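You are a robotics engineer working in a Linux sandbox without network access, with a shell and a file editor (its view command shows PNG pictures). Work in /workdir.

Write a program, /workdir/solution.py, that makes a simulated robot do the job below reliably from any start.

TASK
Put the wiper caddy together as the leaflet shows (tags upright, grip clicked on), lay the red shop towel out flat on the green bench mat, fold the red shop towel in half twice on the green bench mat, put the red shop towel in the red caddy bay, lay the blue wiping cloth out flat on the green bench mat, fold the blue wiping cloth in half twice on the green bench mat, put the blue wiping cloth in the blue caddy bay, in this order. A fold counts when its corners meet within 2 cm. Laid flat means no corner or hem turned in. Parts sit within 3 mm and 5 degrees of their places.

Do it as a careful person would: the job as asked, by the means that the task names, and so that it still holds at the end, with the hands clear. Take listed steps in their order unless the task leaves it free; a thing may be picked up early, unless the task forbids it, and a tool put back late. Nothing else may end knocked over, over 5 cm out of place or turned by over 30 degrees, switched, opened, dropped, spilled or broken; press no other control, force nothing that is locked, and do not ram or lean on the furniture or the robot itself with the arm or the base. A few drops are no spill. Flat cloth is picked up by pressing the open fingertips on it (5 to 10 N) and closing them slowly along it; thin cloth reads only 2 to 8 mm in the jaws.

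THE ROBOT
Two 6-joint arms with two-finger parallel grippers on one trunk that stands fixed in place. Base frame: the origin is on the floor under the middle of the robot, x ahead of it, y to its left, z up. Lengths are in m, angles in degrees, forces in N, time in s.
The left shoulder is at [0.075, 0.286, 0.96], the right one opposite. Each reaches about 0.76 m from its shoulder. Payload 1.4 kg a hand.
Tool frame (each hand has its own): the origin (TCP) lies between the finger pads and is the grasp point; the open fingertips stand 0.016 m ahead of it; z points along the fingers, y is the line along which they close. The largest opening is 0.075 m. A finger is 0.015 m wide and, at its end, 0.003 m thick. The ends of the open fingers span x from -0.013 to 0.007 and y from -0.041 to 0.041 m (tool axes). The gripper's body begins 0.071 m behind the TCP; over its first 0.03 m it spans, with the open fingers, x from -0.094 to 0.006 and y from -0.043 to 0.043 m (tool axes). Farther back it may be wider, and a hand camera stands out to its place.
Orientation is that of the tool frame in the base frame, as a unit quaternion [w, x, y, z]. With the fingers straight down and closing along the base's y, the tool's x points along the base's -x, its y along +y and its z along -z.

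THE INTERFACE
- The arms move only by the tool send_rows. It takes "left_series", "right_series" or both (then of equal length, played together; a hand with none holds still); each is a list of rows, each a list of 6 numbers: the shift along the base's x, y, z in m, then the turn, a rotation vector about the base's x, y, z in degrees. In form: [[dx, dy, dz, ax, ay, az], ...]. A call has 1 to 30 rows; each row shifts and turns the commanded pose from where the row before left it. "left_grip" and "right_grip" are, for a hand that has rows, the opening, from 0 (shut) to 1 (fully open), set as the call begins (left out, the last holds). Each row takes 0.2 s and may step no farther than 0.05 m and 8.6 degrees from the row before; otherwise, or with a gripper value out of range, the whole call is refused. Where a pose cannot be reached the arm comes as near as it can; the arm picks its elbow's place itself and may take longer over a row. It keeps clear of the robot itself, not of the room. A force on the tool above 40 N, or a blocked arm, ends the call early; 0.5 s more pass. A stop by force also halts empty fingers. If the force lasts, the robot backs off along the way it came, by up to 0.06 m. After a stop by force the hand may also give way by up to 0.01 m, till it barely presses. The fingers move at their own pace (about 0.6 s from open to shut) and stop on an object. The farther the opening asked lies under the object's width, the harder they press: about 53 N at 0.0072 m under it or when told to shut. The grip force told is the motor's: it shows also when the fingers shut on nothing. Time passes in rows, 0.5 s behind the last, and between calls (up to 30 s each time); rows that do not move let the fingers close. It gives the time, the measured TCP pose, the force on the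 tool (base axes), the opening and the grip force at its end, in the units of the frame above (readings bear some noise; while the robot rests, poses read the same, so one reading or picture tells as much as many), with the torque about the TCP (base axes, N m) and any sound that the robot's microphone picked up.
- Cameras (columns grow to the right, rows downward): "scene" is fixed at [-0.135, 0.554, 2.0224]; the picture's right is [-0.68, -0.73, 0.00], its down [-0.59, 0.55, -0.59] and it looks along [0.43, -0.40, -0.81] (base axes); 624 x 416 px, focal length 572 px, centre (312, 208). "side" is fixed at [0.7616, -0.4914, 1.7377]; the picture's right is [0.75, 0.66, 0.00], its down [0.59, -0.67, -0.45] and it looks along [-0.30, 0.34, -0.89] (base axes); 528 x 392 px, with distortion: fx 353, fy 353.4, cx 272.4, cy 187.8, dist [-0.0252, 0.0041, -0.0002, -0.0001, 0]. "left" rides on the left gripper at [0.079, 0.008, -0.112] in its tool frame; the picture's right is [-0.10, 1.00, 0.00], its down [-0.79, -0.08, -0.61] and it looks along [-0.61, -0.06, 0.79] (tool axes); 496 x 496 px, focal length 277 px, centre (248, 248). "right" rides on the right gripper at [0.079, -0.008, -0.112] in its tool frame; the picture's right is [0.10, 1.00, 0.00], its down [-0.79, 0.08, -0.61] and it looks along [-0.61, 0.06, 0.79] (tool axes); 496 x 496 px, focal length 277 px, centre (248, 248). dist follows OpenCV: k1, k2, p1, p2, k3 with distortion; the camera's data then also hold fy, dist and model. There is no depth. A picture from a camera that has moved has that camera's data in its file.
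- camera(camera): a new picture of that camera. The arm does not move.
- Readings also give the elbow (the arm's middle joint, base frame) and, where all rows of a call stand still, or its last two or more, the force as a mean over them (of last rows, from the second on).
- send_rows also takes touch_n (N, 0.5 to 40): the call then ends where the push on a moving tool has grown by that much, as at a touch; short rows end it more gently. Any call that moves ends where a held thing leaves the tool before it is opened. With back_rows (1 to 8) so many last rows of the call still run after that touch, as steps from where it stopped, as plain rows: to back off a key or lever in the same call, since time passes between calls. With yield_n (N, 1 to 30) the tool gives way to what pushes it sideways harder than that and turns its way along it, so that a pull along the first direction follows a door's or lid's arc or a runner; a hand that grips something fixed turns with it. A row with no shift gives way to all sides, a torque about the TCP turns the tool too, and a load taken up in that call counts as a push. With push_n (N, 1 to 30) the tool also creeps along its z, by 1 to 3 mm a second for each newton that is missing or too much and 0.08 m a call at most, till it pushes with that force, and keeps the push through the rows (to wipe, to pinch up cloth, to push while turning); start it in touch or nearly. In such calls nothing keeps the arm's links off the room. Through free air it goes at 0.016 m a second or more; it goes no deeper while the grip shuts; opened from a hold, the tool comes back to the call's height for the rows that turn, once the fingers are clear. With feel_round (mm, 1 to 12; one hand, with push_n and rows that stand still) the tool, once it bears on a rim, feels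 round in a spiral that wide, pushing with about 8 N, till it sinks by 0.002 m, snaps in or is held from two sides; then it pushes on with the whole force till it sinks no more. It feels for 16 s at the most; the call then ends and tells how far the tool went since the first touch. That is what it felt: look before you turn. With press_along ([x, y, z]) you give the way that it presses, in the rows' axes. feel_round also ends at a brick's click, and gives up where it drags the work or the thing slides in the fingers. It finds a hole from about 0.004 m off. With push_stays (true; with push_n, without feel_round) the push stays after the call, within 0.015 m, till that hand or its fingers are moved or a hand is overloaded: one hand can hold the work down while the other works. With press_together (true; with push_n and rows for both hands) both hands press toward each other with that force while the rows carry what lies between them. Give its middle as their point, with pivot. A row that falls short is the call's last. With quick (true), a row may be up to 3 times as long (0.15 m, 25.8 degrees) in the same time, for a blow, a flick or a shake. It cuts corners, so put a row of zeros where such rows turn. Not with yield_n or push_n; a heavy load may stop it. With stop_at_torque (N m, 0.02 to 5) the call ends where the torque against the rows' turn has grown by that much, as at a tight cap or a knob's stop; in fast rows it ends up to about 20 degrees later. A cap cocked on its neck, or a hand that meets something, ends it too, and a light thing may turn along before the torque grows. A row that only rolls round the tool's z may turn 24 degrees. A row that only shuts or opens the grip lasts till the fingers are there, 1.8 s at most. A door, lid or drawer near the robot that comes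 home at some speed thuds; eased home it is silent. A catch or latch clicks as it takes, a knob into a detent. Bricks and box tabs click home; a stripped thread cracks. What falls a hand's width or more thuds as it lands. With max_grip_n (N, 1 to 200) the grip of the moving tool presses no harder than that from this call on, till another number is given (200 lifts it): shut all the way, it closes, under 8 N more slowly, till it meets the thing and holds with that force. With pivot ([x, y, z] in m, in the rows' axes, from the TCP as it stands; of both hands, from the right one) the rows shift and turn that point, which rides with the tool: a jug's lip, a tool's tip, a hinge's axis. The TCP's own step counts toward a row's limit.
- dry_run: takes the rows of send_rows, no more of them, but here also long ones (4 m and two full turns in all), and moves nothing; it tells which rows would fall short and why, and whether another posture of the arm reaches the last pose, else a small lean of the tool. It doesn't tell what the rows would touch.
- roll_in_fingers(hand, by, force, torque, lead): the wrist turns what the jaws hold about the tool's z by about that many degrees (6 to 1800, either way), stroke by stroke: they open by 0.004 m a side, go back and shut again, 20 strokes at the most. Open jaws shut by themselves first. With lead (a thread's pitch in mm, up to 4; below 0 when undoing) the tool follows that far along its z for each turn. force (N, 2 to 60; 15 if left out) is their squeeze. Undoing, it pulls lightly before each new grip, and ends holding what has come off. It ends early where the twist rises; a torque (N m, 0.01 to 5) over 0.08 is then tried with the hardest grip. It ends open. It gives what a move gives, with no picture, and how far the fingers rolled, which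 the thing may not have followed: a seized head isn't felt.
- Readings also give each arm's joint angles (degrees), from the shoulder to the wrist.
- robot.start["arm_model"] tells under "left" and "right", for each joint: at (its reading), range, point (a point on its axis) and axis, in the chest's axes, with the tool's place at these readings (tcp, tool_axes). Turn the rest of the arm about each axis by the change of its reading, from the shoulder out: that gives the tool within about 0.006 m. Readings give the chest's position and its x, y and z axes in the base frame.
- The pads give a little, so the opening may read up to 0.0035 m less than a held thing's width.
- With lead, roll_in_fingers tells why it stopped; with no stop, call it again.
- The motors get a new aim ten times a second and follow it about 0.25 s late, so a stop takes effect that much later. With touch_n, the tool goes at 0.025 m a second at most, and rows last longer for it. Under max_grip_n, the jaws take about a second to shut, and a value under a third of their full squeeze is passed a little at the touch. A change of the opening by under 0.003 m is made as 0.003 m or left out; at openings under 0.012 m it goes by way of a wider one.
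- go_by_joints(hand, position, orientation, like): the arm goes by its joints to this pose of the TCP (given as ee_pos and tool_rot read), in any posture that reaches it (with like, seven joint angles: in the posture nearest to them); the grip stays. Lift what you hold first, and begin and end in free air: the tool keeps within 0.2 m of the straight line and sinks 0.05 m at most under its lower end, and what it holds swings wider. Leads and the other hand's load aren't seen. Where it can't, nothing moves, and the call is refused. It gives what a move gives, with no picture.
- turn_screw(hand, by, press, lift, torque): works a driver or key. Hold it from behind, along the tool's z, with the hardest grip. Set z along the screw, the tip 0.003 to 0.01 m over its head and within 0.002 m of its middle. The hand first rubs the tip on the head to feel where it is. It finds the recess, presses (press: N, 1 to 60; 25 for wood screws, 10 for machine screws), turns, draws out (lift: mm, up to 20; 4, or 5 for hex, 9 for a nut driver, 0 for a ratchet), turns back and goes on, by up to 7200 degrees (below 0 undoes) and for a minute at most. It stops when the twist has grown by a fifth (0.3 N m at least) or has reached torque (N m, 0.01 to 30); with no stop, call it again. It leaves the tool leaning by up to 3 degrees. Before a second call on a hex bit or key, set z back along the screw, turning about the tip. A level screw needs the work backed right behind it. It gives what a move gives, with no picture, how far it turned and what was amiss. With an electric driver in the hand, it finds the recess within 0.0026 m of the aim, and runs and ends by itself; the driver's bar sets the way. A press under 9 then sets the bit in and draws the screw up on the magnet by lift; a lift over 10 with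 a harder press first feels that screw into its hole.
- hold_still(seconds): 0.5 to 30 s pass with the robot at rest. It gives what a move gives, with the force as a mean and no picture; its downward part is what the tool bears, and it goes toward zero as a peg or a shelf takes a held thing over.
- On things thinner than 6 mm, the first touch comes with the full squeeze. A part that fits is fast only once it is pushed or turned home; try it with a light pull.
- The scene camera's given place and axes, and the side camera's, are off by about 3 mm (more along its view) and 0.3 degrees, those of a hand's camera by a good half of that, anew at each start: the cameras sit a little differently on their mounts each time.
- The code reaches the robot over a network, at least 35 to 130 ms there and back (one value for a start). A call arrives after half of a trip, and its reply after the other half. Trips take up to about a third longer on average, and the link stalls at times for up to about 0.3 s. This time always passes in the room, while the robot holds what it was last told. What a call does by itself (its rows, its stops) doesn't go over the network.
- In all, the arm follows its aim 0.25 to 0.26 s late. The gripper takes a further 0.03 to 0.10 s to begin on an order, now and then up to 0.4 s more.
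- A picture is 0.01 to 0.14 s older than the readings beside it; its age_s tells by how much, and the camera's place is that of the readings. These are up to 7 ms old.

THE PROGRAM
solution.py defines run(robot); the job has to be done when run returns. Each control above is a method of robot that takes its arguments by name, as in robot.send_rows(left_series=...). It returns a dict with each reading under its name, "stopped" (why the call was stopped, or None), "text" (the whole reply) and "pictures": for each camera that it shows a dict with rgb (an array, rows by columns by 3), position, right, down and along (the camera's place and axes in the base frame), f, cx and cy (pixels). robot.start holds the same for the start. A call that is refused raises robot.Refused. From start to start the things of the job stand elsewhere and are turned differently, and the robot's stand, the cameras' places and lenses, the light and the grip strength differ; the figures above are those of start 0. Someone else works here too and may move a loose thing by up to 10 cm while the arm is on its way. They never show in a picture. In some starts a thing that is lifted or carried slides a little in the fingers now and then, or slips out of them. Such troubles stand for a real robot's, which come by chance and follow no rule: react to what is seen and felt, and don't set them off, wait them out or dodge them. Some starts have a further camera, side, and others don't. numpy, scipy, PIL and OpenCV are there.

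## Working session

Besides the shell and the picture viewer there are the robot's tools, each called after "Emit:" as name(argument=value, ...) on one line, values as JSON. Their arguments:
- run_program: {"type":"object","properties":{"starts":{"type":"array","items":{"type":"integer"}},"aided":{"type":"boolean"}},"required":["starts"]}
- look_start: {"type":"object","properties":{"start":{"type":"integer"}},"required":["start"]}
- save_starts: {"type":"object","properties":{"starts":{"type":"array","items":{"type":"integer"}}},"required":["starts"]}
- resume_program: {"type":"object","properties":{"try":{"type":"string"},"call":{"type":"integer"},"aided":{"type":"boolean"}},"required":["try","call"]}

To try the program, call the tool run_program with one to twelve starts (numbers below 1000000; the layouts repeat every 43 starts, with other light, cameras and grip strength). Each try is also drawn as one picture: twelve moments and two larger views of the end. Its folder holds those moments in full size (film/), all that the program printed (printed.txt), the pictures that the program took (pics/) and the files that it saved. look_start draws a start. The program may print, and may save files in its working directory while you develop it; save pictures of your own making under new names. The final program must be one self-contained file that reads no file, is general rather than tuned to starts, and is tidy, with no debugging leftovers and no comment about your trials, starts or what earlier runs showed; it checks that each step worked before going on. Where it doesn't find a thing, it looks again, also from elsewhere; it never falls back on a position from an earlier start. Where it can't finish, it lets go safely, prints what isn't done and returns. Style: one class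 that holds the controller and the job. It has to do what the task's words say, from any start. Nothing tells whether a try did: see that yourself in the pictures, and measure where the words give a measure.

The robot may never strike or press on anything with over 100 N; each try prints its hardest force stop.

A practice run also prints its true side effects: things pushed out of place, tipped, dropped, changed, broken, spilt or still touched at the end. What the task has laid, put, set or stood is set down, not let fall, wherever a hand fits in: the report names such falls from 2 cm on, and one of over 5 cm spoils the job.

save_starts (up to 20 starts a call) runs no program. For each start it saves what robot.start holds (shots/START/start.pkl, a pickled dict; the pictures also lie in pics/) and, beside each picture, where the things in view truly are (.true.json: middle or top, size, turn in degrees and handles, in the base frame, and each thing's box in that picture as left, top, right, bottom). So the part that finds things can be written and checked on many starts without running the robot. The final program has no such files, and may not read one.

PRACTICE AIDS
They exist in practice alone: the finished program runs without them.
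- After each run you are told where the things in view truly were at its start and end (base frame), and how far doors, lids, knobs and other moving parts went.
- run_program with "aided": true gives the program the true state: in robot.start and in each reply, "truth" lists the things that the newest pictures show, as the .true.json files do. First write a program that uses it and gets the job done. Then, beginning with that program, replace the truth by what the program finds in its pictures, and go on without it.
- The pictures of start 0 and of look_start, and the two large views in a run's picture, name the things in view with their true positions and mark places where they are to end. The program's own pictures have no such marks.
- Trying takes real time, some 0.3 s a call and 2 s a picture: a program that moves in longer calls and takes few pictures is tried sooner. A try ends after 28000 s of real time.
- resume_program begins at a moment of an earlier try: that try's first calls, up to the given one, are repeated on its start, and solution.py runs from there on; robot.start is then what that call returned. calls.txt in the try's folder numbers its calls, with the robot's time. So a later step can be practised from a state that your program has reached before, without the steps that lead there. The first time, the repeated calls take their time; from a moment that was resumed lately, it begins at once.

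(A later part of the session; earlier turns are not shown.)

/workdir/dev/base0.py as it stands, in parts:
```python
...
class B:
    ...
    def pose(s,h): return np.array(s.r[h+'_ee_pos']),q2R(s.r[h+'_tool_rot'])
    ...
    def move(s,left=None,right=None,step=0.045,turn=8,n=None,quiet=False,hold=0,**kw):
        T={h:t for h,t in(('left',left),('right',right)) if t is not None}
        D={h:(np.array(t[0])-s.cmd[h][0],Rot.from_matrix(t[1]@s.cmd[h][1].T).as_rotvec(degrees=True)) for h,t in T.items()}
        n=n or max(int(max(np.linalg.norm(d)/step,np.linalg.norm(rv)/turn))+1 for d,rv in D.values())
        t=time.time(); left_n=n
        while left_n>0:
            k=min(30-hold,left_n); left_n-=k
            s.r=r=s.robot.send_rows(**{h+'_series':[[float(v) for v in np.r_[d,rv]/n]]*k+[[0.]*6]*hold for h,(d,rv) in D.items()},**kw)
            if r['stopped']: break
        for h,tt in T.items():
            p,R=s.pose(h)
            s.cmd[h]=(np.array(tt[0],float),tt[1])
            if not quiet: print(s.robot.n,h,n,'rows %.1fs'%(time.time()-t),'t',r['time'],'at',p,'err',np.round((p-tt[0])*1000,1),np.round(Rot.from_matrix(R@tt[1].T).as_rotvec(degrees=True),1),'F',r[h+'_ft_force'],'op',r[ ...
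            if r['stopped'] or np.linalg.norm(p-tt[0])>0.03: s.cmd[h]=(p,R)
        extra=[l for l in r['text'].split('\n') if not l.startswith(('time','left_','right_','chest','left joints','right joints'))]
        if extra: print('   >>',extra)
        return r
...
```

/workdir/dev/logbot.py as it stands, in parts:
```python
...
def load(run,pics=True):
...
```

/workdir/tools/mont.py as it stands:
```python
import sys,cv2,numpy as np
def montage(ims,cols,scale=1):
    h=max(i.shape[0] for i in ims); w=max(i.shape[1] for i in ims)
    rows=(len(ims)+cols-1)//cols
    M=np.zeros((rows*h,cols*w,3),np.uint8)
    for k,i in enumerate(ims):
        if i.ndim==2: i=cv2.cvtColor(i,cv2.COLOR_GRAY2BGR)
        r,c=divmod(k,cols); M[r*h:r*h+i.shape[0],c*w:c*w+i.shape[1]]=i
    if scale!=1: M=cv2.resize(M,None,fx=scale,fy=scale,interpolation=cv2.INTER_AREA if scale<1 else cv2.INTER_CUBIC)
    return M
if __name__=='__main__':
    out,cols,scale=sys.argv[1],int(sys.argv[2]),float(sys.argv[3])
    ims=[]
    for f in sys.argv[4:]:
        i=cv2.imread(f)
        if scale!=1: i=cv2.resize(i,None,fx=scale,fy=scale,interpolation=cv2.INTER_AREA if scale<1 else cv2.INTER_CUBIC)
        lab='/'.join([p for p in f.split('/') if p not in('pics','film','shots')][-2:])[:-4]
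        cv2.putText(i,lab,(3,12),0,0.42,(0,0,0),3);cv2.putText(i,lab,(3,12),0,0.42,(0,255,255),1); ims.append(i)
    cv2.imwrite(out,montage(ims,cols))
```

Emit:
run_program(starts=[0,1,2,8], aided=true)

```text
start 0: the program ran to its end; ended at 91 s after 77 calls; force stops 0; side effects: none; picture: runs/004_start0/film.png
truly, at the start (base frame, m): divider middle [0.343, -0.488, 0.788], turned -26.0 degrees; red tag middle [0.505, -0.484, 0.781], turned -14.0 degrees; blue tag middle [0.684, -0.457, 0.781], turned 1.0 degrees; carry grip middle [0.725, -0.234, 0.753], turned 82.0 degrees; red shop towel middle [0.385, 0.367, 0.757], its own corners [[0.421, 0.393, 0.741], [0.484, 0.347, 0.751], [0.322, 0.344, 0.741], [0.343, 0.448, 0.748]], 26% lying open; green bench mat top [0.425, 0.0, 0.742], turned -90.0 degrees; red caddy bay top [0.368, -0.305, 0.744], turned -90.0 degrees; blue wiping cloth middle [0.598, 0.36, 0.759], its own corners [[0.52, 0.364, 0.741], [0.518, 0.301, 0.741], [0.587, 0.279, 0.753], [0.63, 0.467, 0.741]], 23% lying open; blue caddy bay top [0.562, -0.305, 0.744], turned -90.0 degrees; divider stand middle [0.343, -0.488, 0.753], turned -26.0 degrees; first tag stand middle [0.505, -0.484, 0.753], turned -14.0 degrees; wiper caddy middle [0.465, -0.301, 0.765], turned -90.0 degrees
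truly, at the end (base frame, m): divider middle [0.343, -0.488, 0.788], turned -26.0 degrees; red tag middle [0.505, -0.484, 0.781], turned -14.0 degrees; blue tag middle [0.684, -0.457, 0.781], turned 1.0 degrees; carry grip middle [0.725, -0.234, 0.753], turned 82.0 degrees; red shop towel middle [0.385, 0.367, 0.757], its own corners [[0.421, 0.393, 0.741], [0.484, 0.347, 0.751], [0.322, 0.344, 0.741], [0.343, 0.448, 0.748]], 26% lying open; green bench mat top [0.425, 0.0, 0.742], turned -90.0 degrees; red caddy bay top [0.368, -0.305, 0.744], turned -90.0 degrees; blue wiping cloth middle [0.598, 0.36, 0.759], its own corners [[0.52, 0.364, 0.741], [0.518, 0.301, 0.741], [0.587, 0.279, 0.753], [0.63, 0.467, 0.741]], 23% lying open; blue caddy bay top [0.562, -0.305, 0.744], turned -90.0 degrees; divider stand middle [0.343, -0.488, 0.753], turned -26.0 degrees; wiper caddy middle [0.465, -0.301, 0.765], turned -90.0 degrees; first tag stand middle [0.505, -0.484, 0.753], turned -14.0 degrees
[ 0.3195 -0.1248  1.0721] err [-1.7  0.4 -1.6] [ 0.1  0.4 -0.5] F [-0.7, -1.1, -1.1] op 0.075 0.0 None
43 right 10 rows 2.2s t 53.7 at [ 0.3394 -0.1943  1.0477] err [-0.6  1.8  0. ] [ 0.  -0.3  0.1] F [-0.9, -0.3, -1.7] op 0.075 0.2 None
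45 right 10 rows 2.1s t 56.4 at [ 0.477  -0.1963  0.904 ] err [-1.9  1.5  0.4] [-0.1 -0.2  0.2] F [-2.4, -1.1, 0.0] op 0.075 0.1 None
47 right 7 rows 1.5s t 58.5 at [ 0.4317 -0.1343  0.9094] err [-0.7 -0.3 -2.5] [-0.1  0.5 -0.4] F [1.0, 0.5, -0.1] op 0.075 0.0 None
49 right 7 rows 1.6s t 60.6 at [ 0.3941 -0.2366  0.8834] err [-0.6  2.1 -2.5] [ 0.   0.1 -0. ] F [0.6, 1.0, -0.2] op 0.075 0.1 None
51 right 17 rows 3.2s t 64.7 at [ 0.4439 -0.1673  0.8915] err [-0.3  0.2 -0.4] [-0.4  0.4 -0.1] F [2.5, 1.4, 0.1] op 0.075 0.0 None
53 right 5 rows 1.1s t 66.4 at [ 0.3606 -0.1098  1.0095] err [ 0.3  1.3 -3.2] [-0.1  0.3  0. ] F [1.8, 1.4, 0.6] op 0.075 0.1 None
55 right 4 rows 1.0s t 67.9 at [ 0.3946 -0.1668  0.8768] err [-2.6  1.3 -1.6] [ 0.   0.5 -0.2] F [0.0, 0.5, 0.4] op 0.075 0.2 None
57 right 2 rows 0.7s t 68.9 at [ 0.3812 -0.1612  0.9172] err [ 1.2  1.4 -2.2] [ 0.2  0.2 -0.2] F [0.9, 1.2, -0.1] op 0.075 0.1 None
59 right 7 rows 1.5s t 71.0 at [ 0.3455 -0.2475  0.9377] err [-0.6  0.2 -0.2] [-0.1  0.2  0.4] F [0.8, -0.2, 0.8] op 0.075 0.0 None
61 right 10 rows 1.7s t 73.7 at [ 0.2705 -0.2472  0.9724] err [ 0.6  1.7 -0.6] [ 0.2  0.1 -0.2] F [0.8, -0.6, -0.7] op 0.075 0.1 None
63 right 8 rows 1.5s t 76.1 at [ 0.3605 -0.1775  0.9433] err [-2.   1.9 -0.9] [-0.2  0.3  0.3] F [0.8, 0.5, 0.6] op 0.075 0.0 None
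65 right 5 rows 1.2s t 77.9 at [ 0.2892 -0.086   0.9988] err [0.4 0.6 0.6] [-0.1 -0.   0. ] F [1.8, -0.4, -0.4] op 0.075 0.0 None
67 right 5 rows 1.2s t 79.8 at [ 0.2959 -0.0867  1.0593] err [-0.9  0.9 -0.4] [ 0.2 -0.1  0.2] F [-0.1, -0.1, 0.6] op 0.075 0.0 None
69 right 6 rows 1.4s t 81.7 at [ 0.2732 -0.1678  1.0211] err [-1.3  1.2  0.4] [ 0.1  0.2 -0.1] F [1.1, 0.9, 0.5] op 0.075 0.1 None
71 right 6 rows 1.4s t 83.5 at [ 0.4208 -0.1862  0.9894] err [-2.8  1.7  1. ] [0.4 0.1 0.4] F [-3.5, -0.7, -2.2] op 0.075 0.1 None
73 right 8 rows 1.8s t 85.8 at [ 0.3459 -0.1492  0.91  ] err [-0.5  0.9 -0.2] [-0.2  0.4 -0.2] F [0.9, 0.4, 0.4] op 0.075 0.2 None
75 right 7 rows 2.0s t 87.8 at [0.3394 0.0038 0.9873] err [-0.8  1.6  1.1] [ 0.3  0.  -0. ] F [-1.5, -1.2, -0.5] op 0.075 0.0 None
77 right 10 rows 2.1s t 90.6 at [ 0.2477 -0.4023  0.9799] err [-2.3 -2.3 -0.1] [ 0.2  0.1 -0.1] F [-0.5, -0.3, -0.1] op 0.075 0.0 None
1798076154.7375934

start 1: the program ran to its end; ended at 90 s after 77 calls; force stops 0; side effects: none; picture: runs/004_start1/film.png
truly, at the start (base frame, m): divider middle [0.368, -0.459, 0.788], turned -1.0 degrees; red tag middle [0.524, -0.501, 0.781], turned 30.0 degrees; blue tag middle [0.659, -0.488, 0.781], turned -4.0 degrees; carry grip middle [0.763, -0.277, 0.753], turned 112.0 degrees; red shop towel middle [0.36, 0.344, 0.76], its own corners [[0.394, 0.365, 0.741], [0.454, 0.318, 0.752], [0.294, 0.315, 0.741], [0.316, 0.417, 0.741]], 24% lying open; green bench mat top [0.425, 0.0, 0.742], turned -90.0 degrees; red caddy bay top [0.368, -0.305, 0.744], turned -90.0 degrees; blue wiping cloth middle [0.564, 0.319, 0.759], its own corners [[0.501, 0.311, 0.741], [0.533, 0.231, 0.744], [0.567, 0.224, 0.75], [0.559, 0.442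, 0.741]], 22% lying open; blue caddy bay top [0.562, -0.305, 0.744], turned -90.0 degrees; divider stand middle [0.368, -0.459, 0.753], turned -1.0 degrees; first tag stand middle [0.524, -0.501, 0.753], turned 30.0 degrees; wiper caddy middle [0.465, -0.301, 0.765], turned -90.0 degrees
truly, at the end (base frame, m): divider middle [0.368, -0.459, 0.788], turned -1.0 degrees; red tag middle [0.524, -0.501, 0.781], turned 30.0 degrees; blue tag middle [0.659, -0.488, 0.781], turned -4.0 degrees; carry grip middle [0.763, -0.277, 0.753], turned 112.0 degrees; red shop towel middle [0.36, 0.344, 0.76], its own corners [[0.394, 0.365, 0.741], [0.454, 0.318, 0.752], [0.294, 0.315, 0.741], [0.316, 0.417, 0.741]], 24% lying open; green bench mat top [0.425, 0.0, 0.742], turned -90.0 degrees; red caddy bay top [0.368, -0.305, 0.744], turned -90.0 degrees; blue wiping cloth middle [0.564, 0.319, 0.759], its own corners [[0.501, 0.311, 0.741], [0.533, 0.231, 0.744], [0.567, 0.224, 0.75], [0.559, 0.442, 0.741]], 22% lying open; blue caddy bay top [0.562, -0.305, 0.744], turned -90.0 degrees; divider stand middle [0.368, -0.459, 0.753], turned -1.0 degrees; wiper caddy middle [0.465, -0.301, 0.765], turned -90.0 degrees; first tag stand middle [0.524, -0.501, 0.753], turned 30.0 degrees
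0.1258  1.0733] err [-0.6 -0.6 -0.4] [-0.1  0.4 -0.2] F [1.0, 0.4, 0.5] op 0.0751 0.0 None
43 right 10 rows 2.0s t 53.9 at [ 0.3385 -0.1957  1.0476] err [-1.5  0.4 -0.1] [-0.3 -0.1  0.3] F [-1.3, -0.4, -1.6] op 0.0751 0.0 None
45 right 10 rows 1.9s t 56.5 at [ 0.477  -0.1966  0.903 ] err [-1.9  1.2 -0.6] [ 0.2 -0.2  0.5] F [-3.2, -0.8, -0.7] op 0.0751 0.0 None
47 right 7 rows 2.2s t 58.6 at [ 0.4332 -0.1361  0.9098] err [ 0.8 -2.1 -2.1] [-0.3  0.1 -0.1] F [2.8, 0.9, -1.0] op 0.0751 0.0 None
49 right 7 rows 1.8s t 60.7 at [ 0.395  -0.2395  0.8848] err [ 0.3 -0.8 -1.1] [0.  0.  0.4] F [3.3, 0.6, 0.3] op 0.0751 0.1 None
51 right 17 rows 3.3s t 64.8 at [ 0.445  -0.1688  0.891 ] err [ 0.8 -1.3 -0.9] [-0.4  0.2 -0.1] F [-1.1, -0.9, 0.1] op 0.0751 0.1 None
53 right 5 rows 1.6s t 66.5 at [ 0.3596 -0.1112  1.0117] err [-0.7 -0.1 -1. ] [-0.2  0.3  0.3] F [-0.2, 0.1, -1.6] op 0.0751 0.1 None
55 right 4 rows 0.9s t 68.0 at [ 0.3948 -0.1676  0.8817] err [-2.4  0.5  3.3] [0.1 0.1 0.1] F [-0.9, -0.5, 0.1] op 0.0751 0.1 None
57 right 2 rows 0.7s t 69.1 at [ 0.3819 -0.1623  0.92  ] err [1.9 0.3 0.6] [-0.   0.1 -0.1] F [2.1, 0.9, 0.3] op 0.0751 0.1 None
59 right 7 rows 1.3s t 71.2 at [ 0.3458 -0.2467  0.939 ] err [-0.3  1.   1.1] [-0.2  0.   0.5] F [0.5, 0.4, 0.7] op 0.0751 0.0 None
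61 right 10 rows 1.7s t 73.9 at [ 0.2719 -0.2493  0.9739] err [ 2.  -0.4  0.9] [ 0.3 -0.2 -0.3] F [-0.2, 0.4, 0.8] op 0.0751 0.0 None
63 right 8 rows 1.4s t 76.2 at [ 0.3601 -0.1799  0.9446] err [-2.4 -0.5  0.4] [-0.4  0.2  0.3] F [-1.0, -0.2, 0.5] op 0.0751 0.0 None
65 right 5 rows 1.1s t 78.0 at [ 0.29   -0.0865  0.9959] err [ 1.2  0.1 -2.3] [-0.4  0.4 -0.1] F [-0.2, -1.2, -0.5] op 0.0751 0.0 None
67 right 5 rows 1.0s t 79.6 at [ 0.2962 -0.0869  1.0589] err [-0.6  0.7 -0.8] [ 0.1 -0.   0.4] F [-0.6, 0.2, -2.1] op 0.0751 0.0 None
69 right 6 rows 1.3s t 81.5 at [ 0.275  -0.1685  1.0213] err [0.5 0.5 0.6] [-0.1  0.3 -0.1] F [0.6, 1.0, 1.7] op 0.0751 0.2 None
71 right 6 rows 1.5s t 83.3 at [ 0.4226 -0.1867  0.9896] err [-1.   1.2  1.2] [-0.1 -0.1  0.5] F [-2.0, 0.1, -1.2] op 0.0751 0.0 None
73 right 8 rows 1.7s t 85.6 at [ 0.3459 -0.15    0.9103] err [-0.5  0.1  0.1] [-0.1  0.3 -0. ] F [0.9, 0.8, 0.7] op 0.0751 0.0 None
75 right 7 rows 1.7s t 87.7 at [0.3396 0.0012 0.9876] err [-0.6 -1.   1.4] [0.1 0.  0.1] F [-1.5, -1.0, -0.6] op 0.0751 0.0 None
77 right 10 rows 2.0s t 90.3 at [ 0.2497 -0.3992  0.9789] err [-0.3  0.8 -1.1] [-0.1  0.2  0.1] F [1.2, -1.5, 0.8] op 0.0751 0.1 None
1798076150.8985317

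start 2: the program ran to its end; ended at 95 s after 77 calls; force stops 0; side effects: none; picture: runs/004_start2/film.png
truly, at the start (base frame, m): divider middle [0.369, -0.472, 0.788], turned 8.0 degrees; red tag middle [0.52, -0.451, 0.781], turned -5.0 degrees; blue tag middle [0.63, -0.497, 0.781], turned -30.0 degrees; carry grip middle [0.631, -0.025, 0.753], turned 78.0 degrees; red shop towel middle [0.363, 0.287, 0.758], its own corners [[0.396, 0.308, 0.741], [0.455, 0.256, 0.748], [0.286, 0.293, 0.741], [0.32, 0.357, 0.741]], 25% lying open; green bench mat top [0.425, 0.0, 0.742], turned -90.0 degrees; red caddy bay top [0.368, -0.305, 0.744], turned -90.0 degrees; blue wiping cloth middle [0.584, 0.342, 0.76], its own corners [[0.513, 0.322, 0.741], [0.56, 0.25, 0.741], [0.622, 0.306, 0.78], [0.595, 0.464, 0.741]], 24% lying open; blue caddy bay top [0.562, -0.305, 0.744], turned -90.0 degrees; divider stand middle [0.369, -0.472, 0.753], turned 8.0 degrees; wiper caddy middle [0.465, -0.301, 0.765], turned -90.0 degrees; first tag stand middle [0.52, -0.451, 0.753], turned -5.0 degrees; second tag stand middle [0.63, -0.497, 0.753], turned -30.0 degrees
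truly, at the end (base frame, m): divider middle [0.369, -0.472, 0.788], turned 8.0 degrees; red tag middle [0.52, -0.451, 0.781], turned -5.0 degrees; blue tag middle [0.63, -0.497, 0.781], turned -30.0 degrees; carry grip middle [0.631, -0.025, 0.753], turned 78.0 degrees; red shop towel middle [0.363, 0.287, 0.758], its own corners [[0.396, 0.308, 0.741], [0.455, 0.256, 0.748], [0.286, 0.293, 0.741], [0.32, 0.357, 0.741]], 25% lying open; green bench mat top [0.425, 0.0, 0.742], turned -90.0 degrees; red caddy bay top [0.368, -0.305, 0.744], turned -90.0 degrees; blue wiping cloth middle [0.584, 0.342, 0.76], its own corners [[0.513, 0.322, 0.741], [0.56, 0.25, 0.741], [0.622, 0.306, 0.78], [0.595, 0.464, 0.741]], 24% lying open; blue caddy bay top [0.562, -0.305, 0.744], turned -90.0 degrees; divider stand middle [0.369, -0.472, 0.753], turned 8.0 degrees; wiper caddy middle [0.465, -0.301, 0.765], turned -90.0 degrees; first tag stand middle [0.52, -0.451, 0.753], turned -5.0 degrees
0.3209 -0.126   1.0719] err [-0.3 -0.8 -1.8] [-0.   0.1 -0.5] F [0.2, 0.8, 0.0] op 0.0749 0.0 None
43 right 10 rows 1.6s t 55.8 at [ 0.3389 -0.1954  1.0462] err [-1.1  0.7 -1.5] [-0.1  0.1  0.2] F [-1.8, -1.0, -1.3] op 0.0749 0.1 None
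45 right 10 rows 1.7s t 58.6 at [ 0.478  -0.1967  0.9045] err [-0.9  1.1  0.9] [-0.1 -0.6  0.1] F [-2.7, 0.0, -0.7] op 0.0749 0.0 None
47 right 7 rows 1.3s t 60.8 at [ 0.4321 -0.1349  0.9085] err [-0.3 -0.9 -3.4] [-0.3  0.6 -0. ] F [0.1, -0.7, -0.4] op 0.0749 0.1 None
49 right 7 rows 1.6s t 62.9 at [ 0.3942 -0.2381  0.8836] err [-0.5  0.6 -2.3] [0.1 0.4 0.5] F [3.0, 1.3, -0.4] op 0.0749 0.1 None
51 right 17 rows 2.5s t 67.1 at [ 0.4435 -0.1681  0.8902] err [-0.7 -0.6 -1.7] [-0.4  0.2 -0.4] F [2.8, 1.0, 0.2] op 0.0749 0.1 None
53 right 5 rows 1.1s t 68.9 at [ 0.3607 -0.1118  1.0107] err [ 0.4 -0.7 -2. ] [-0.1  0.5  0.1] F [-0.5, -0.3, -0.4] op 0.0749 0.0 None
55 right 4 rows 0.9s t 70.5 at [ 0.3948 -0.1662  0.878 ] err [-2.4  1.9 -0.4] [0.  0.2 0.1] F [0.0, -0.6, 0.1] op 0.0749 0.1 None
57 right 2 rows 0.8s t 71.6 at [ 0.3796 -0.1618  0.9177] err [-0.4  0.8 -1.7] [-0.2  0.2 -0.1] F [1.4, 0.6, 0.1] op 0.0749 0.0 None
59 right 7 rows 1.4s t 73.8 at [ 0.3457 -0.2478  0.9363] err [-0.4 -0.1 -1.6] [0.  0.2 0.1] F [0.3, 0.1, 0.2] op 0.0749 0.1 None
61 right 10 rows 1.8s t 76.7 at [ 0.2707 -0.2481  0.9736] err [0.8 0.8 0.6] [ 0.  -0.  -0.3] F [0.9, -1.4, 0.2] op 0.0749 0.1 None
63 right 8 rows 1.5s t 79.2 at [ 0.3613 -0.1785  0.9441] err [-1.2  0.9 -0.1] [-0.4  0.   0.1] F [0.1, -0.3, 0.2] op 0.0749 0.1 None
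65 right 5 rows 1.1s t 81.0 at [ 0.2891 -0.087   0.9964] err [ 0.3 -0.4 -1.8] [-0.4  0.4 -0.1] F [0.4, -1.1, -1.3] op 0.0749 0.0 None
67 right 5 rows 1.2s t 83.0 at [ 0.2955 -0.0866  1.0587] err [-1.3  1.  -1. ] [0.2 0.1 0.4] F [1.2, -0.6, 0.9] op 0.0749 0.2 None
69 right 6 rows 1.5s t 84.9 at [ 0.2746 -0.1687  1.0201] err [ 0.1  0.3 -0.6] [ 0.   0.5 -0.2] F [0.5, 1.0, 0.9] op 0.0749 0.1 None
71 right 6 rows 1.5s t 86.9 at [ 0.422  -0.1857  0.9895] err [-1.6  2.2  1.1] [ 0.2 -0.4  0.6] F [-2.9, -0.3, -0.9] op 0.0749 0.2 None
73 right 8 rows 2.0s t 89.3 at [ 0.3462 -0.1492  0.9086] err [-0.2  0.9 -1.6] [-0.3  0.5 -0. ] F [1.7, 1.0, 0.0] op 0.0749 0.1 None
75 right 7 rows 1.7s t 91.6 at [0.3398 0.0024 0.9875] err [-0.4  0.2  1.3] [0.3 0.1 0.3] F [1.5, 1.2, 0.6] op 0.0749 0.1 None
77 right 10 rows 2.0s t 94.5 at [ 0.2484 -0.3992  0.9794] err [-1.6  0.8 -0.6] [-0.  -0.   0.2] F [-1.7, 0.5, -0.3] op 0.0749 0.1 None
1798076153.1849494

start 8: the program ran to its end; ended at 99 s after 77 calls; force stops 0; side effects: none; picture: runs/004_start8/film.png
truly, at the start (base frame, m): divider middle [0.316, -0.516, 0.788], turned 8.0 degrees; red tag middle [0.477, -0.509, 0.781], turned 0.0 degrees; blue tag middle [0.571, -0.541, 0.781], turned 6.0 degrees; carry grip middle [0.58, -0.158, 0.753], turned 60.0 degrees; red shop towel middle [0.347, 0.328, 0.757], its own corners [[0.381, 0.34, 0.742], [0.442, 0.296, 0.762], [0.252, 0.266, 0.741], [0.276, 0.393, 0.742]], 28% lying open; green bench mat top [0.375, -0.05, 0.742], turned -90.0 degrees; red caddy bay top [0.318, -0.355, 0.744], turned -90.0 degrees; blue wiping cloth middle [0.556, 0.261, 0.759], its own corners [[0.481, 0.242, 0.741], [0.541, 0.163, 0.741], [0.58, 0.223, 0.791], [0.52, 0.379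, 0.741]], 25% lying open; blue caddy bay top [0.512, -0.355, 0.744], turned -90.0 degrees; wiper caddy middle [0.415, -0.351, 0.765], turned -90.0 degrees; divider stand middle [0.316, -0.516, 0.753], turned 8.0 degrees; first tag stand middle [0.477, -0.509, 0.753], turned 0.0 degrees; second tag stand middle [0.571, -0.541, 0.753], turned 6.0 degrees
truly, at the end (base frame, m): divider middle [0.316, -0.516, 0.788], turned 8.0 degrees; red tag middle [0.477, -0.509, 0.781], turned 0.0 degrees; blue tag middle [0.571, -0.541, 0.781], turned 6.0 degrees; carry grip middle [0.58, -0.158, 0.753], turned 60.0 degrees; red shop towel middle [0.347, 0.328, 0.757], its own corners [[0.381, 0.34, 0.742], [0.442, 0.296, 0.762], [0.252, 0.266, 0.741], [0.276, 0.393, 0.742]], 28% lying open; green bench mat top [0.375, -0.05, 0.742], turned -90.0 degrees; red caddy bay top [0.318, -0.355, 0.744], turned -90.0 degrees; blue wiping cloth middle [0.556, 0.261, 0.759], its own corners [[0.481, 0.242, 0.741], [0.541, 0.163, 0.741], [0.58, 0.223, 0.791], [0.52, 0.379, 0.741]], 25% lying open; blue caddy bay top [0.512, -0.355, 0.744], turned -90.0 degrees; divider stand middle [0.316, -0.516, 0.753], turned 8.0 degrees; wiper caddy middle [0.415, -0.351, 0.765], turned -90.0 degrees; first tag stand middle [0.477, -0.509, 0.753], turned 0.0 degrees; second tag stand middle [0.571, -0.541, 0.753], turned 6.0 degrees; orange lead middle [0.43, 0.725, 0.743]
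rows 1.5s t 54.1 at [ 0.3778 -0.1752  0.9044] err [-0.4  5.5  1.3] [ 0.2 -0.1  0.3] F [-2.5, -0.6, 0.9] op 0.075 0.1 None
43 right 14 rows 2.6s t 57.6 at [ 0.265  -0.2427  0.9751] err [2.2 1.1 2. ] [ 0.3 -0.1 -0.1] F [1.0, 0.5, 1.5] op 0.075 0.0 None
45 right 5 rows 1.1s t 59.4 at [ 0.3459 -0.1083  1.0093] err [ 4.3 -2.3  1.3] [-0.1 -0.3 -0.2] F [-1.0, -0.9, -0.2] op 0.075 0.1 None
47 right 3 rows 0.9s t 60.8 at [ 0.3668 -0.1777  0.9261] err [3.8 0.2 1.5] [-0.1 -0.3  0.1] F [-0.5, 0.7, 1.4] op 0.075 0.0 None
49 right 8 rows 1.4s t 63.1 at [ 0.2918 -0.2499  0.9736] err [ 2.4  0.5 -0.5] [ 0.2 -0.  -0.2] F [-0.7, 0.9, -0.1] op 0.075 0.1 None
51 right 11 rows 1.7s t 66.0 at [ 0.3881 -0.2635  1.0255] err [ 1.2  0.3 -0.3] [ 0.1 -0.1  0.3] F [-1.4, 0.1, -1.7] op 0.075 0.1 None
53 right 11 rows 1.9s t 69.2 at [ 0.3714 -0.2223  0.9947] err [ 1.7  0.1 -0.7] [ 0.1  0.2 -0.3] F [1.5, 1.3, 1.2] op 0.075 0.1 None
55 right 19 rows 3.0s t 73.7 at [ 0.3666 -0.2544  0.887 ] err [1.6 0.2 0.4] [0.3 0.2 0.1] F [1.9, -0.3, 0.4] op 0.075 0.1 None
57 right 9 rows 1.6s t 76.2 at [ 0.3109 -0.1025  1.0089] err [ 1.8 -0.7  0.3] [ 0.2  0.1 -0.1] F [-0.9, -0.8, -0.4] op 0.075 0.1 None
59 right 11 rows 1.9s t 79.2 at [ 0.4417 -0.2475  0.9045] err [1.6 0.3 0.9] [-0.2  0.  -0. ] F [-2.0, 0.7, 0.2] op 0.075 0.0 None
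61 right 7 rows 1.3s t 81.3 at [ 0.4042 -0.1853  0.9122] err [ 2.7 -1.3  0.3] [-0.5  0.6 -0.4] F [2.3, 0.3, -0.1] op 0.075 0.1 None
63 right 8 rows 1.7s t 83.6 at [ 0.3727 -0.2879  0.8862] err [2.5 0.8 0.3] [-0.1 -0.   0.1] F [1.5, -0.6, 0.0] op 0.075 0.0 None
65 right 18 rows 3.7s t 88.0 at [ 0.415  -0.2181  0.8914] err [ 3.8 -0.6 -0.5] [-0.2  0.4 -0.5] F [2.5, 0.0, 0.6] op 0.075 0.1 None
67 right 3 rows 1.0s t 89.3 at [ 0.3201 -0.1884  0.8957] err [ 5.8 -0.5  1.3] [0.1 0.  0.1] F [2.3, 0.2, 0.3] op 0.075 0.0 None
69 right 8 rows 1.7s t 91.7 at [ 0.339  -0.2864  0.959 ] err [0.6 0.5 0.3] [ 0.  -0.1 -0.2] F [-0.3, 0.0, 0.0] op 0.075 0.0 None
71 right 4 rows 1.2s t 93.2 at [ 0.3417 -0.1601  1.0103] err [ 0.1  1.  -2.4] [0.1 0.7 0.3] F [0.8, 0.8, 0.6] op 0.075 0.2 None
73 right 4 rows 1.1s t 94.8 at [ 0.3467 -0.2201  0.936 ] err [ 3.   0.5 -0.5] [-0.1 -0.  -0.2] F [-0.3, -0.2, -0.3] op 0.075 0.1 None
75 right 4 rows 1.1s t 96.2 at [ 0.3737 -0.2181  0.8793] err [ 1.4 -0.   0.9] [-0.  -0.1 -0.5] F [0.5, 0.5, 0.6] op 0.075 0.0 None
77 right 10 rows 1.9s t 99.0 at [ 0.253  -0.4002  0.9788] err [ 3.  -0.2 -1.2] [-0.   0.3 -0. ] F [-0.8, 1.4, -0.6] op 0.075 0.1 None
1798076159.3603997
```

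```bash
cd /workdir; for r in runs/*; do echo $r; head -1 $r/printed.txt | cut -c1-80; tail -1 $r/printed.txt| cut -c1-80; done; df -h /workdir; du -sh runs/*
```

```text
runs/003_start0
/workdir/runs/003_start0 ['.link', 'solution.py', 'printed.txt', 'pics'] solutio
cam side 1.16 None ['stopped', 'text', 'taken', 'truth', 'pictures']
runs/004_start0
1798076043.3026876
1798076154.7375934
runs/004_start1
1798076041.089703
1798076150.8985317
runs/004_start2
1798076042.845471
1798076153.1849494
runs/004_start8
1798076044.5086267
1798076159.3603997
Filesystem      Size  Used Avail Use% Mounted on
/dev/vda        252G  1.7G   80G   2% /
13M	runs/003_start0
35M	runs/004_start0
34M	runs/004_start1
29M	runs/004_start2
34M	runs/004_start8
```

```bash
cd /workdir && cat > dev/vis0.py <<'E'
import numpy as np,cv2
from scipy.spatial.transform import Rotation as Rot
def campose(p):
    R=Rot.from_matrix(np.array([p['right'],p['down'],p['along']]).T).as_matrix(); return np.array(p['position'],float),R
def proj(p,X,pose=None):
    c,R=pose or campose(p); Y=(np.asarray(X,float)-c)@R; x=Y[...,0]/Y[...,2]; y=Y[...,1]/Y[...,2]
    if p.get('dist') is not None:
        k1,k2,p1,p2,k3=p['dist']; r=x*x+y*y; g=1+r*(k1+r*(k2+r*k3))
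        x,y=x*g+2*p1*x*y+p2*(r+2*x*x),y*g+p1*(r+2*y*y)+2*p2*x*y
    return np.stack([p['f']*x+p['cx']-.5,p.get('fy',p['f'])*y+p['cy']-.5],-1)
def back(p,uv,z,pose=None):
    c,R=pose or campose(p); uv=np.asarray(uv,float)
    d=np.stack([(uv[...,0]+.5-p['cx'])/p['f'],(uv[...,1]+.5-p['cy'])/p['f'],np.ones(uv.shape[:-1])],-1)@R.T
    return c+d*((z-c[2])/d[...,2])[...,None]
def ortho(p,x0,x1,y0,y1,z,res,pose=None):
    xs=np.arange(x1,x0,-res); ys=np.arange(y1,y0,-res)
    X=np.stack(np.broadcast_arrays(xs[:,None],ys[None],z),-1); uv=proj(p,X,pose).astype(np.float32)
    return cv2.remap(p['rgb'],uv[...,0],uv[...,1],cv2.INTER_LINEAR)
E
cat > dev/t2.py <<'E'
import sys; sys.path.insert(0,'/workdir/dev')
from vis0 import *
import pickle,json,glob
np.set_printoptions(precision=2,suppress=True,linewidth=200)
for s in range(0,32,2):
    d=pickle.load(open(f'/workdir/shots/{s}/start.pkl','rb')); T={}
    for f in glob.glob(f'/workdir/shots/{s}/pics/*.true.json'):
        for t in json.load(open(f))['things']: T[t['name']]=t
    m=np.array(T['green bench mat']['top'])
    for c in (['scene','left'] if s%4 else ['side','right']):
        p=d['pictures'][c]; im=cv2.GaussianBlur(p['rgb'],(0,0),1.5); o=''
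        for X in (m+[-.1,.1,0],T['red caddy bay']['top'],T['blue caddy bay']['top'],T['red shop towel']['centre'],T['blue wiping cloth']['centre'],m+[-.12,.19,0],m+[.04,-.3,0]):
            u,v=np.round(proj(p,X)).astype(int)
            o+=('%3d %3d %3d|'%tuple(im[v,u]) if 0<=u<im.shape[1] and 0<=v<im.shape[0] else '           |')
        print('%2d %5s'%(s,c),o,p.get('dist'))
E
python3 dev/t2.py; python3 tools/mont.py v/b.png 6 0.6 runs/004_start1/im/00{05,07,09,11,13,15}_left.png runs/004_start1/im/00{42,44,46,48,50,52}_right.png runs/004_start8/im/00{42,44,46,48,50,52}_right.png
```

```text
 0  side  85 125 105|197  73  68| 75 115 199| 89  37  33| 62  90 143|178 175 169|158 159 167| [-0.03  0.   -0.   -0.    0.  ]
 0 right            |160  54  49| 41  38  36|           |           |           | 43  43  41| None
 2 scene  75 109  87| 84  81  79| 62  99 169|101  38  31| 67  92 136|149 143 131|139 139 140| None
 2  left  86 121  96|           | 58  98 170|145  62  54| 54  50  45|144 137 123|142 140 139| None
 4  side  80 118  93|121  68  62| 64 102 173| 84  36  31| 53  67  94|127 122 110|150 150 149| [-0.03  0.   -0.   -0.    0.  ]
 4 right            |192  60  49| 64 104 172|           |           |           | 58  51  44| None
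 6 scene  79 118  95|178  74  67| 64 103 172|124 105 103| 86 114 157|177 179 167|149 156 155| None
 6  left  76 119  93|           | 60 106 185| 90  45  38| 79  99 134|173 170 154|153 156 155| None
 8  side  76 114  91|225  92  84| 85 127 210|112  62  58| 81 121 185|174 171 159|190 193 196| [-0.03  0.   -0.   -0.    0.  ]
 8 right            |203  79  72| 58  61  57|           |           |           |165 171 176| None
10 scene  72 115  92|180  56  47|112 140 193|123  63  58| 68 106 167|164 163 152|149 152 156| None
10  left  74 110  83|           | 65  63  62| 82  26  20| 51  46  40| 78 110  84|           | None
12  side  93 139 116|180  65  59| 75 119 200|177  86  81| 80 127 203|196 198 189| 81  83  83| [-0.03  0.   -0.   -0.    0.  ]
12 right            |178  64  56| 54  73 111|           |           |           | 57  55  51| None
14 scene  84 124 106|187  86  83| 70 110 187|132  83  80| 65  89 131|164 170 161|156 165 170| None
14  left  80 122  99|           | 56 100 179|120  50  43| 54  53  50|167 167 156|           | None
16  side  74 111  96|166  70  69| 59  97 175| 74  32  30| 39  58  92|158 160 158|133 140 149| [-0.03  0.   -0.   -0.    0.  ]
16 right            |196  67  62| 46  43  40|           |           |           | 51  50  49| None
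18 scene  69 105  84|166  52  44|175 176 174|100  49  44| 65  95 144|134  72  66|107 109 108| None
18  left  81 119  94|           | 57  99 171|115  48  41| 55  52  48|118  70  61|146 147 147| None
20  side  87 121  96|194  81  72| 72 110 179| 82  30  24| 69  87 121|176 172 156|157 156 153| [-0.03  0.   -0.   -0.    0.  ]
20 right            |182  58  46| 48  40  32|           |           |           | 52  46  39| None
22 scene  89 122 100|185  64  58| 78 110 182|114  69  67| 75 102 156|185 174 163|159 155 158| None
22  left  74 116  98|           | 58 102 184|123  54  50| 56  57  57|136 139 135|139 147 156| None
24  side  88 125 101|191  72  64| 72 110 185|101  47  41| 48  70 105|181 175 162|152 153 153| [-0.03  0.   -0.   -0.    0.  ]
24 right            |198  69  63| 52  48  44|           |           |           | 55  53  49| None
26 scene  79 119  99| 70  71  70| 62 104 181| 77  33  29| 58  72  99|172 174 165|143 150 155| None
26  left  79 121 102|           | 63 110 201| 62  39  39| 57  56  54|177 177 171|           | None
28  side  63  99  85|148  52  50| 58  92 167|116  61  60| 44  62  98|142 144 143|123 130 141| [-0.03  0.   -0.   -0.    0.  ]
28 right            |174  59  55| 45  44  43|           |           |           | 48  47  46| None
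30 scene  91 126 100|200  81  72| 73 111 183|202 187 178| 90 112 155|128 107  95|172 169 166| None
30  left 102 142 112|224  72  60| 73 119 201|141  87  79| 71  67  62|145  60  51|181 178 174| None
```

View /workdir/v/b.png

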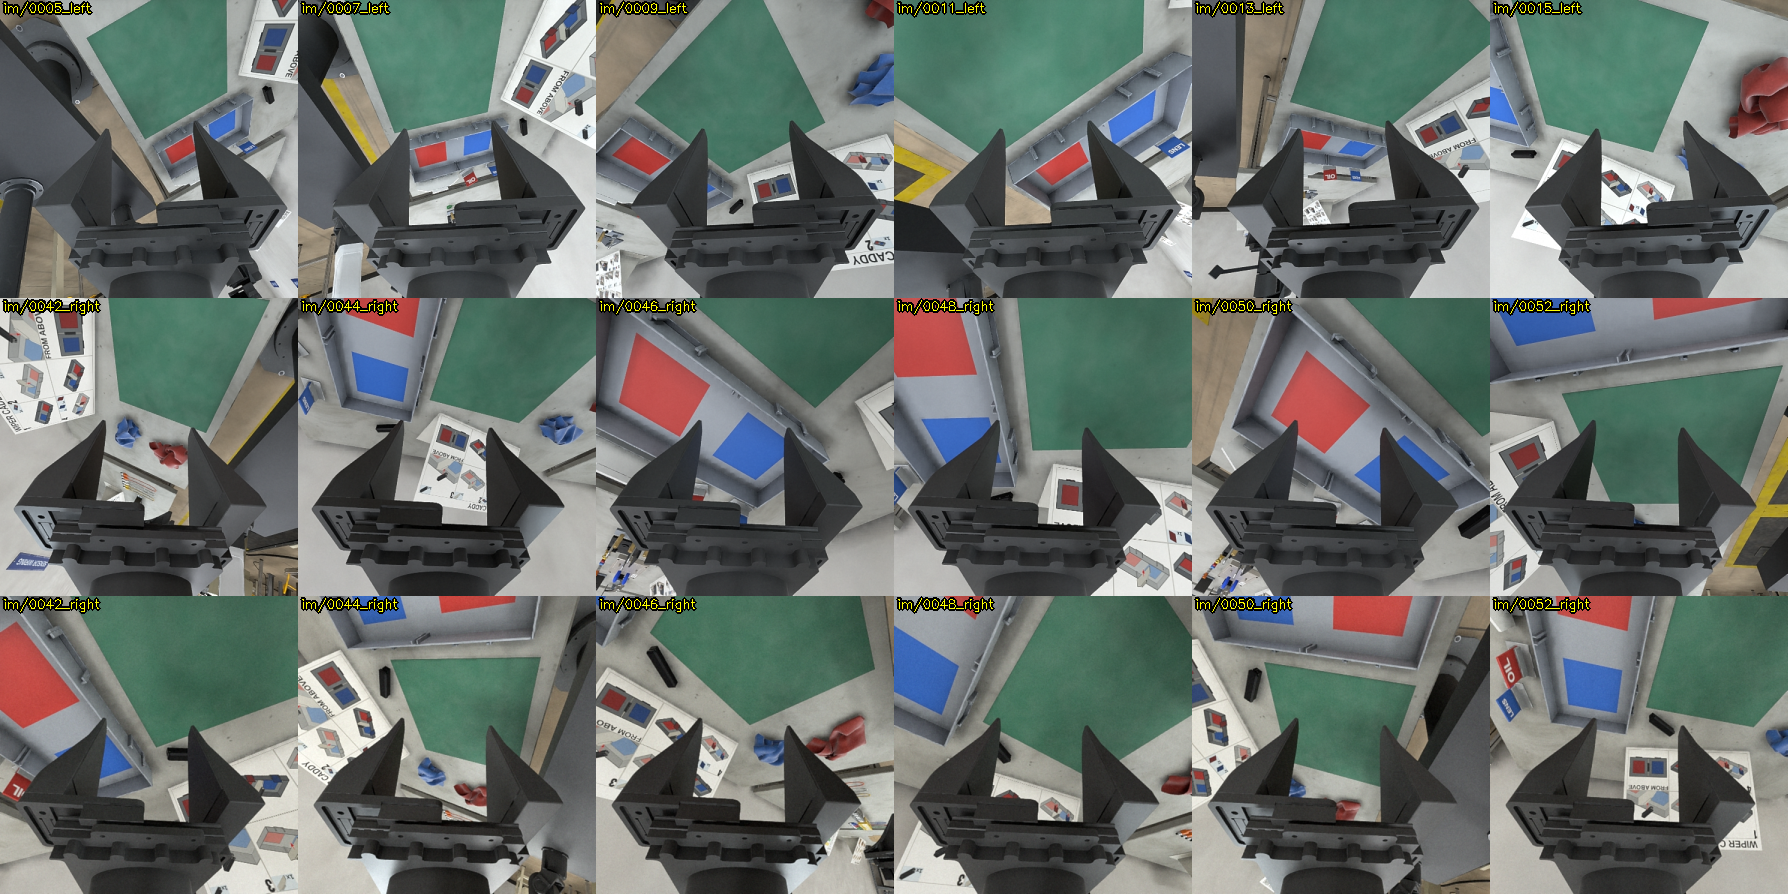

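```bash
cd /workdir && cat >> dev/vis0.py <<'E'
def masks(rgb):
    im=cv2.GaussianBlur(rgb,(0,0),0.8).astype(np.float32)+4; r,g,b=im[...,0],im[...,1],im[...,2]
    return {'green':(g>1.18*r)&(g>1.07*b),'red':(r>1.45*g)&(r>1.4*b)&(g<1.45*b)&(r-g>2.5*(g-b)),'blue':(b>1.45*r)&(b>1.2*g)}
def sample(im,uv):
    uv=np.asarray(uv,np.float32); sh=uv.shape[:-1]; u=uv.reshape(-1,sh[-1],2)
    o=cv2.remap(im,u[...,0],u[...,1],cv2.INTER_LINEAR,borderMode=cv2.BORDER_REPLICATE); return o.reshape(sh+im.shape[2:])
def edges(rgb,mask,step=3):
    im=rgb.astype(np.float32); m=cv2.morphologyEx(mask.astype(np.uint8),cv2.MORPH_OPEN,np.ones((3,3)))
    cs=[c[::step,0] for c in cv2.findContours(m,cv2.RETR_LIST,cv2.CHAIN_APPROX_NONE)[0] if len(c)>40]
    if not cs: return np.zeros((0,2)),np.zeros((0,2))
    P=np.vstack(cs); h,w=m.shape; P=P[(P[:,0]>5)&(P[:,1]>5)&(P[:,0]<w-6)&(P[:,1]<h-6)]
    if not len(P): return np.zeros((0,2)),np.zeros((0,2))
    s=cv2.GaussianBlur(m.astype(np.float32),(0,0),2)
    n=-np.stack([cv2.Sobel(s,-1,1,0)[P[:,1],P[:,0]],cv2.Sobel(s,-1,0,1)[P[:,1],P[:,0]]],1); n/=np.linalg.norm(n,axis=1)[:,None]+1e-9
    t=np.linspace(-3.5,3.5,15); tang=n[:,::-1]*[1,-1]; P=P+0.5*n
    for it in range(2):
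        prof=sum(sample(im,P[:,None]+t[None,:,None]*n[:,None]+k*tang[:,None]) for k in(-1,0,1))/3
        a,b=prof[:,:2].mean(1),prof[:,-2:].mean(1); d=a-b
        f=((prof-b[:,None])*d[:,None]).sum(2)/((d*d).sum(1)[:,None]+1e-6)
        off=f[:,2:-2].sum(1)*.5-2.75
        P=P+np.clip(off,-2,2)[:,None]*n
    ok=(b.min(1)>70)&(b.max(1)<1.3*b.min(1))&(abs(off)<.6)&(np.linalg.norm(d,axis=1)>30)
    return P[ok],n[ok]
E
cat > dev/t3.py <<'E'
import sys; sys.path.insert(0,'/workdir/dev')
from vis0 import *; from kin import *; from logbot import load
from scipy.optimize import least_squares
np.set_printoptions(precision=2,suppress=True,linewidth=200)
def rectd(X,c,h):
    q=np.abs(X[:,:2]-c)-h; return q.max(1)
out={}
for s in (0,1,2,8):
    L=load(f'/workdir/runs/004_start{s}'); T={t['name']:t for t in L[0][3]['truth']}; m=np.array(T['green bench mat']['top'][:2])
    V=[]
    for i,e in enumerate(L):
        if e[1]=='camera' and e[2]['camera'] in('left','right'):
            h=e[2]['camera']; p=e[3]['pictures'][h]; M=masks(p['rgb'])
            V.append(dict(h=h,p=p,r=L[i-1][3],rprev=L[i-3][3] if L[i-3][1]=='send_rows' else L[1][3],E={k:edges(p['rgb'],M[k])[0] for k in M},n=e[0]))
    def res(x,v,hs=(0.0546,0.057)):
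        c,R=campose(v['p']); pose=(c+x[:3],Rot.from_rotvec(x[3:6]).as_matrix()@R); o=[]
        for k,cc,hh,z in(('green',m,(.165,.165),.742),('red',m+[-.0568,-.305],hs,.7442),('blue',m+[.1368,-.305],hs,.7442)):
            X=back(v['p'],v['E'][k],z,pose); o.append(rectd(X,cc,hh)/np.linalg.norm(X-pose[0],axis=1)*277)
        return np.concatenate(o)
    for v in V:
        x=np.zeros(6)
        for sc in(15,5,1.5,.5): x=least_squares(lambda x:np.r_[res(x,v),x[:3]*sc*60],x,loss='arctan',f_scale=sc).x
        v['x']=x
    for it in range(2):
        sub=[v for v in V if v['h']=='right']
        y=least_squares(lambda y:np.concatenate([res(y[2+6*i:8+6*i],v,y[:2]) for i,v in enumerate(sub)]),np.r_[.0546,.057,np.concatenate([v['x'] for v in sub])],loss='cauchy',f_scale=.5,max_nfev=12).x
        break
    print(s,'patch',y[:2]*2000)
    for v in V:
        r=res(v['x'],v); x=v['x']; c,R=campose(v['p']); tcp=np.array(v['r'][v['h']+'_ee_pos'])
        dt=c+x[:3]+Rot.from_rotvec(x[3:]).apply(tcp-c)-tcp
        if s==0: print(v['n'],v['h'],'dcam',x[:3]*1000,'dtcp',dt*1000,'rot',np.degrees(x[3:]),(abs(r)<1).sum(),len(r),'%.2f'%np.std(r[abs(r)<1]))
        del v['p']['rgb']
    out[s]=(m,V)
pickle.dump(out,open('/workdir/dev/cal004.pkl','wb'))
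E
time python3 dev/t3.py
```

```text
0 patch [118.85 129.71]
5 left dcam [12.66 -6.83 18.46] dtcp [5.86 1.25 9.04] rot [ 5.23  1.11 -2.82] 183 341 0.28
7 left dcam [ 9.68 -9.38  8.74] dtcp [ 2.13 -4.02 -0.16] rot [ 4.62  1.26 -3.16] 205 412 0.30
9 left dcam [ 5.65 -2.21 13.44] dtcp [0.   0.86 7.3 ] rot [ 4.1   1.64 -2.95] 210 360 0.24
11 left dcam [16.15  2.52  5.04] dtcp [ 9.22 10.28 -4.17] rot [ 5.   0.9 -3. ] 196 322 0.30
13 left dcam [5.86 0.16 0.06] dtcp [ 1.27  2.01 -7.93] rot [ 4.4  -0.01 -2.53] 182 328 0.31
15 left dcam [-2.49 -3.83  5.45] dtcp [-4.45 -2.24  3.34] rot [ 4.06  1.26 -2.83] 218 392 0.25
17 left dcam [ 7.13 12.49  0.74] dtcp [ 2.05 12.73 -6.12] rot [ 3.32  0.54 -2.44] 182 334 0.20
19 left dcam [12.67  2.22 11.01] dtcp [4.79 4.92 3.42] rot [ 3.57  2.02 -2.99] 206 373 0.39
21 left dcam [10.66  3.08  4.14] dtcp [ 5.14  6.92 -5.68] rot [ 4.72  0.32 -2.53] 202 410 0.25
23 left dcam [5.02 9.52 4.24] dtcp [-1.19  9.56 -0.59] rot [ 2.27  1.36 -2.91] 209 351 0.17
25 left dcam [ 3.57  5.89 -4.19] dtcp [ 1.24  7.67 -7.21] rot [ 4.39  1.04 -2.76] 215 411 0.27
27 left dcam [ 7.16 11.85  2.89] dtcp [ 1.62 12.21 -3.02] rot [ 2.87  1.   -2.63] 189 355 0.20
29 left dcam [14.14  1.29  3.16] dtcp [ 7.78  9.88 -4.77] rot [ 4.79  1.02 -2.74] 178 289 0.28
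31 left dcam [-1.66 -4.02  1.94] dtcp [-3.13 -1.58  0.83] rot [ 4.03  1.23 -2.67] 230 406 0.30
33 left dcam [19.87 27.35 17.75] dtcp [ 9.73 20.39  9.06] rot [ 1.02  5.67 -5.72] 160 337 0.42
35 left dcam [ 8.07  4.81 -9.84] dtcp [  5.92   5.39 -14.62] rot [ 3.85 -0.14 -1.76] 189 407 0.26
37 left dcam [-8.1  -1.84  0.76] dtcp [-10.01   0.49  -3.26] rot [ 3.87  0.05 -1.81] 201 442 0.30
39 left dcam [5.36 8.35 2.7 ] dtcp [-1.11  8.79 -3.23] rot [ 2.69  1.26 -2.84] 237 383 0.19
42 right dcam [-4.17  6.03  2.22] dtcp [0.24 3.73 1.01] rot [-1.42 -2.49 -0.46] 190 389 0.13
44 right dcam [  2.21  -5.21 -17.24] dtcp [  5.14  -5.89 -13.47] rot [-0.52 -2.2   0.01] 174 429 0.25
46 right dcam [-22.3  -35.55  -5.08] dtcp [-11.22 -26.07  -6.21] rot [ 3.8  -4.12  2.67] 147 379 0.40
48 right dcam [ 8.68 10.45 18.72] dtcp [ 5.22  4.61 16.61] rot [-3.05  1.76  0.14] 227 429 0.22
50 right dcam [  1.22 -78.02  14.55] dtcp [  6.49 -47.21   2.78] rot [14.09 -1.97  1.16] 173 297 0.20
52 right dcam [-1.82  6.65  2.09] dtcp [ 1.48  2.39 -0.43] rot [-2.28 -1.99  0.38] 251 508 0.24
54 right dcam [0.17 8.82 0.49] dtcp [3.02 5.29 0.24] rot [-2.5  -2.06  0.55] 213 363 0.23
56 right dcam [-28.18  13.37   3.52] dtcp [-13.66   5.71   3.04] rot [-3.71 -7.04 -0.02] 200 384 0.30
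58 right dcam [1.31 6.54 2.16] dtcp [4.35 2.03 0.76] rot [-2.57 -2.    0.86] 257 366 0.25
60 right dcam [  1.32   4.3  -13.55] dtcp [ 3.56  1.92 -9.33] rot [-1.18 -2.26 -0.65] 204 401 0.42
62 right dcam [ 9.19  2.72 -0.32] dtcp [11.77  0.74 -0.8 ] rot [-1.21 -1.54 -0.17] 207 466 0.23
64 right dcam [20.46 -0.24 -1.69] dtcp [19.94 -0.86 -3.24] rot [-1.04  0.24  0.25] 200 393 0.34
66 right dcam [ -1.27  -0.79 -10.42] dtcp [ 1.96 -3.4  -5.78] rot [-1.04 -2.56 -0.71] 196 443 0.27
68 right dcam [ -6.66 -10.97 -15.72] dtcp [ -1.21 -11.1  -10.57] rot [-0.29 -3.14  0.23] 207 401 0.34
70 right dcam [ -1.69  -4.62 -19.31] dtcp [  2.16  -4.96 -13.79] rot [-0.73 -3.11  0.32] 282 590 0.35
72 right dcam [  4.03  -2.99 -16.71] dtcp [  6.93  -4.89 -13.88] rot [-1.5  -1.39  0.6 ] 197 458 0.29
74 right dcam [-2.75  0.64 -9.63] dtcp [ 1.55 -1.39 -7.06] rot [-1.27 -2.58  0.08] 247 445 0.26
76 right dcam [-3.23  7.34 -9.77] dtcp [ 1.49  3.46 -4.81] rot [-2.32 -2.79  0.03] 226 424 0.26
1 patch [118.9  130.03]
2 patch [117.78 130.52]
8 patch [121.81 129.96]
real	0m47.209s
user	0m54.151s
sys	0m0.603s
```

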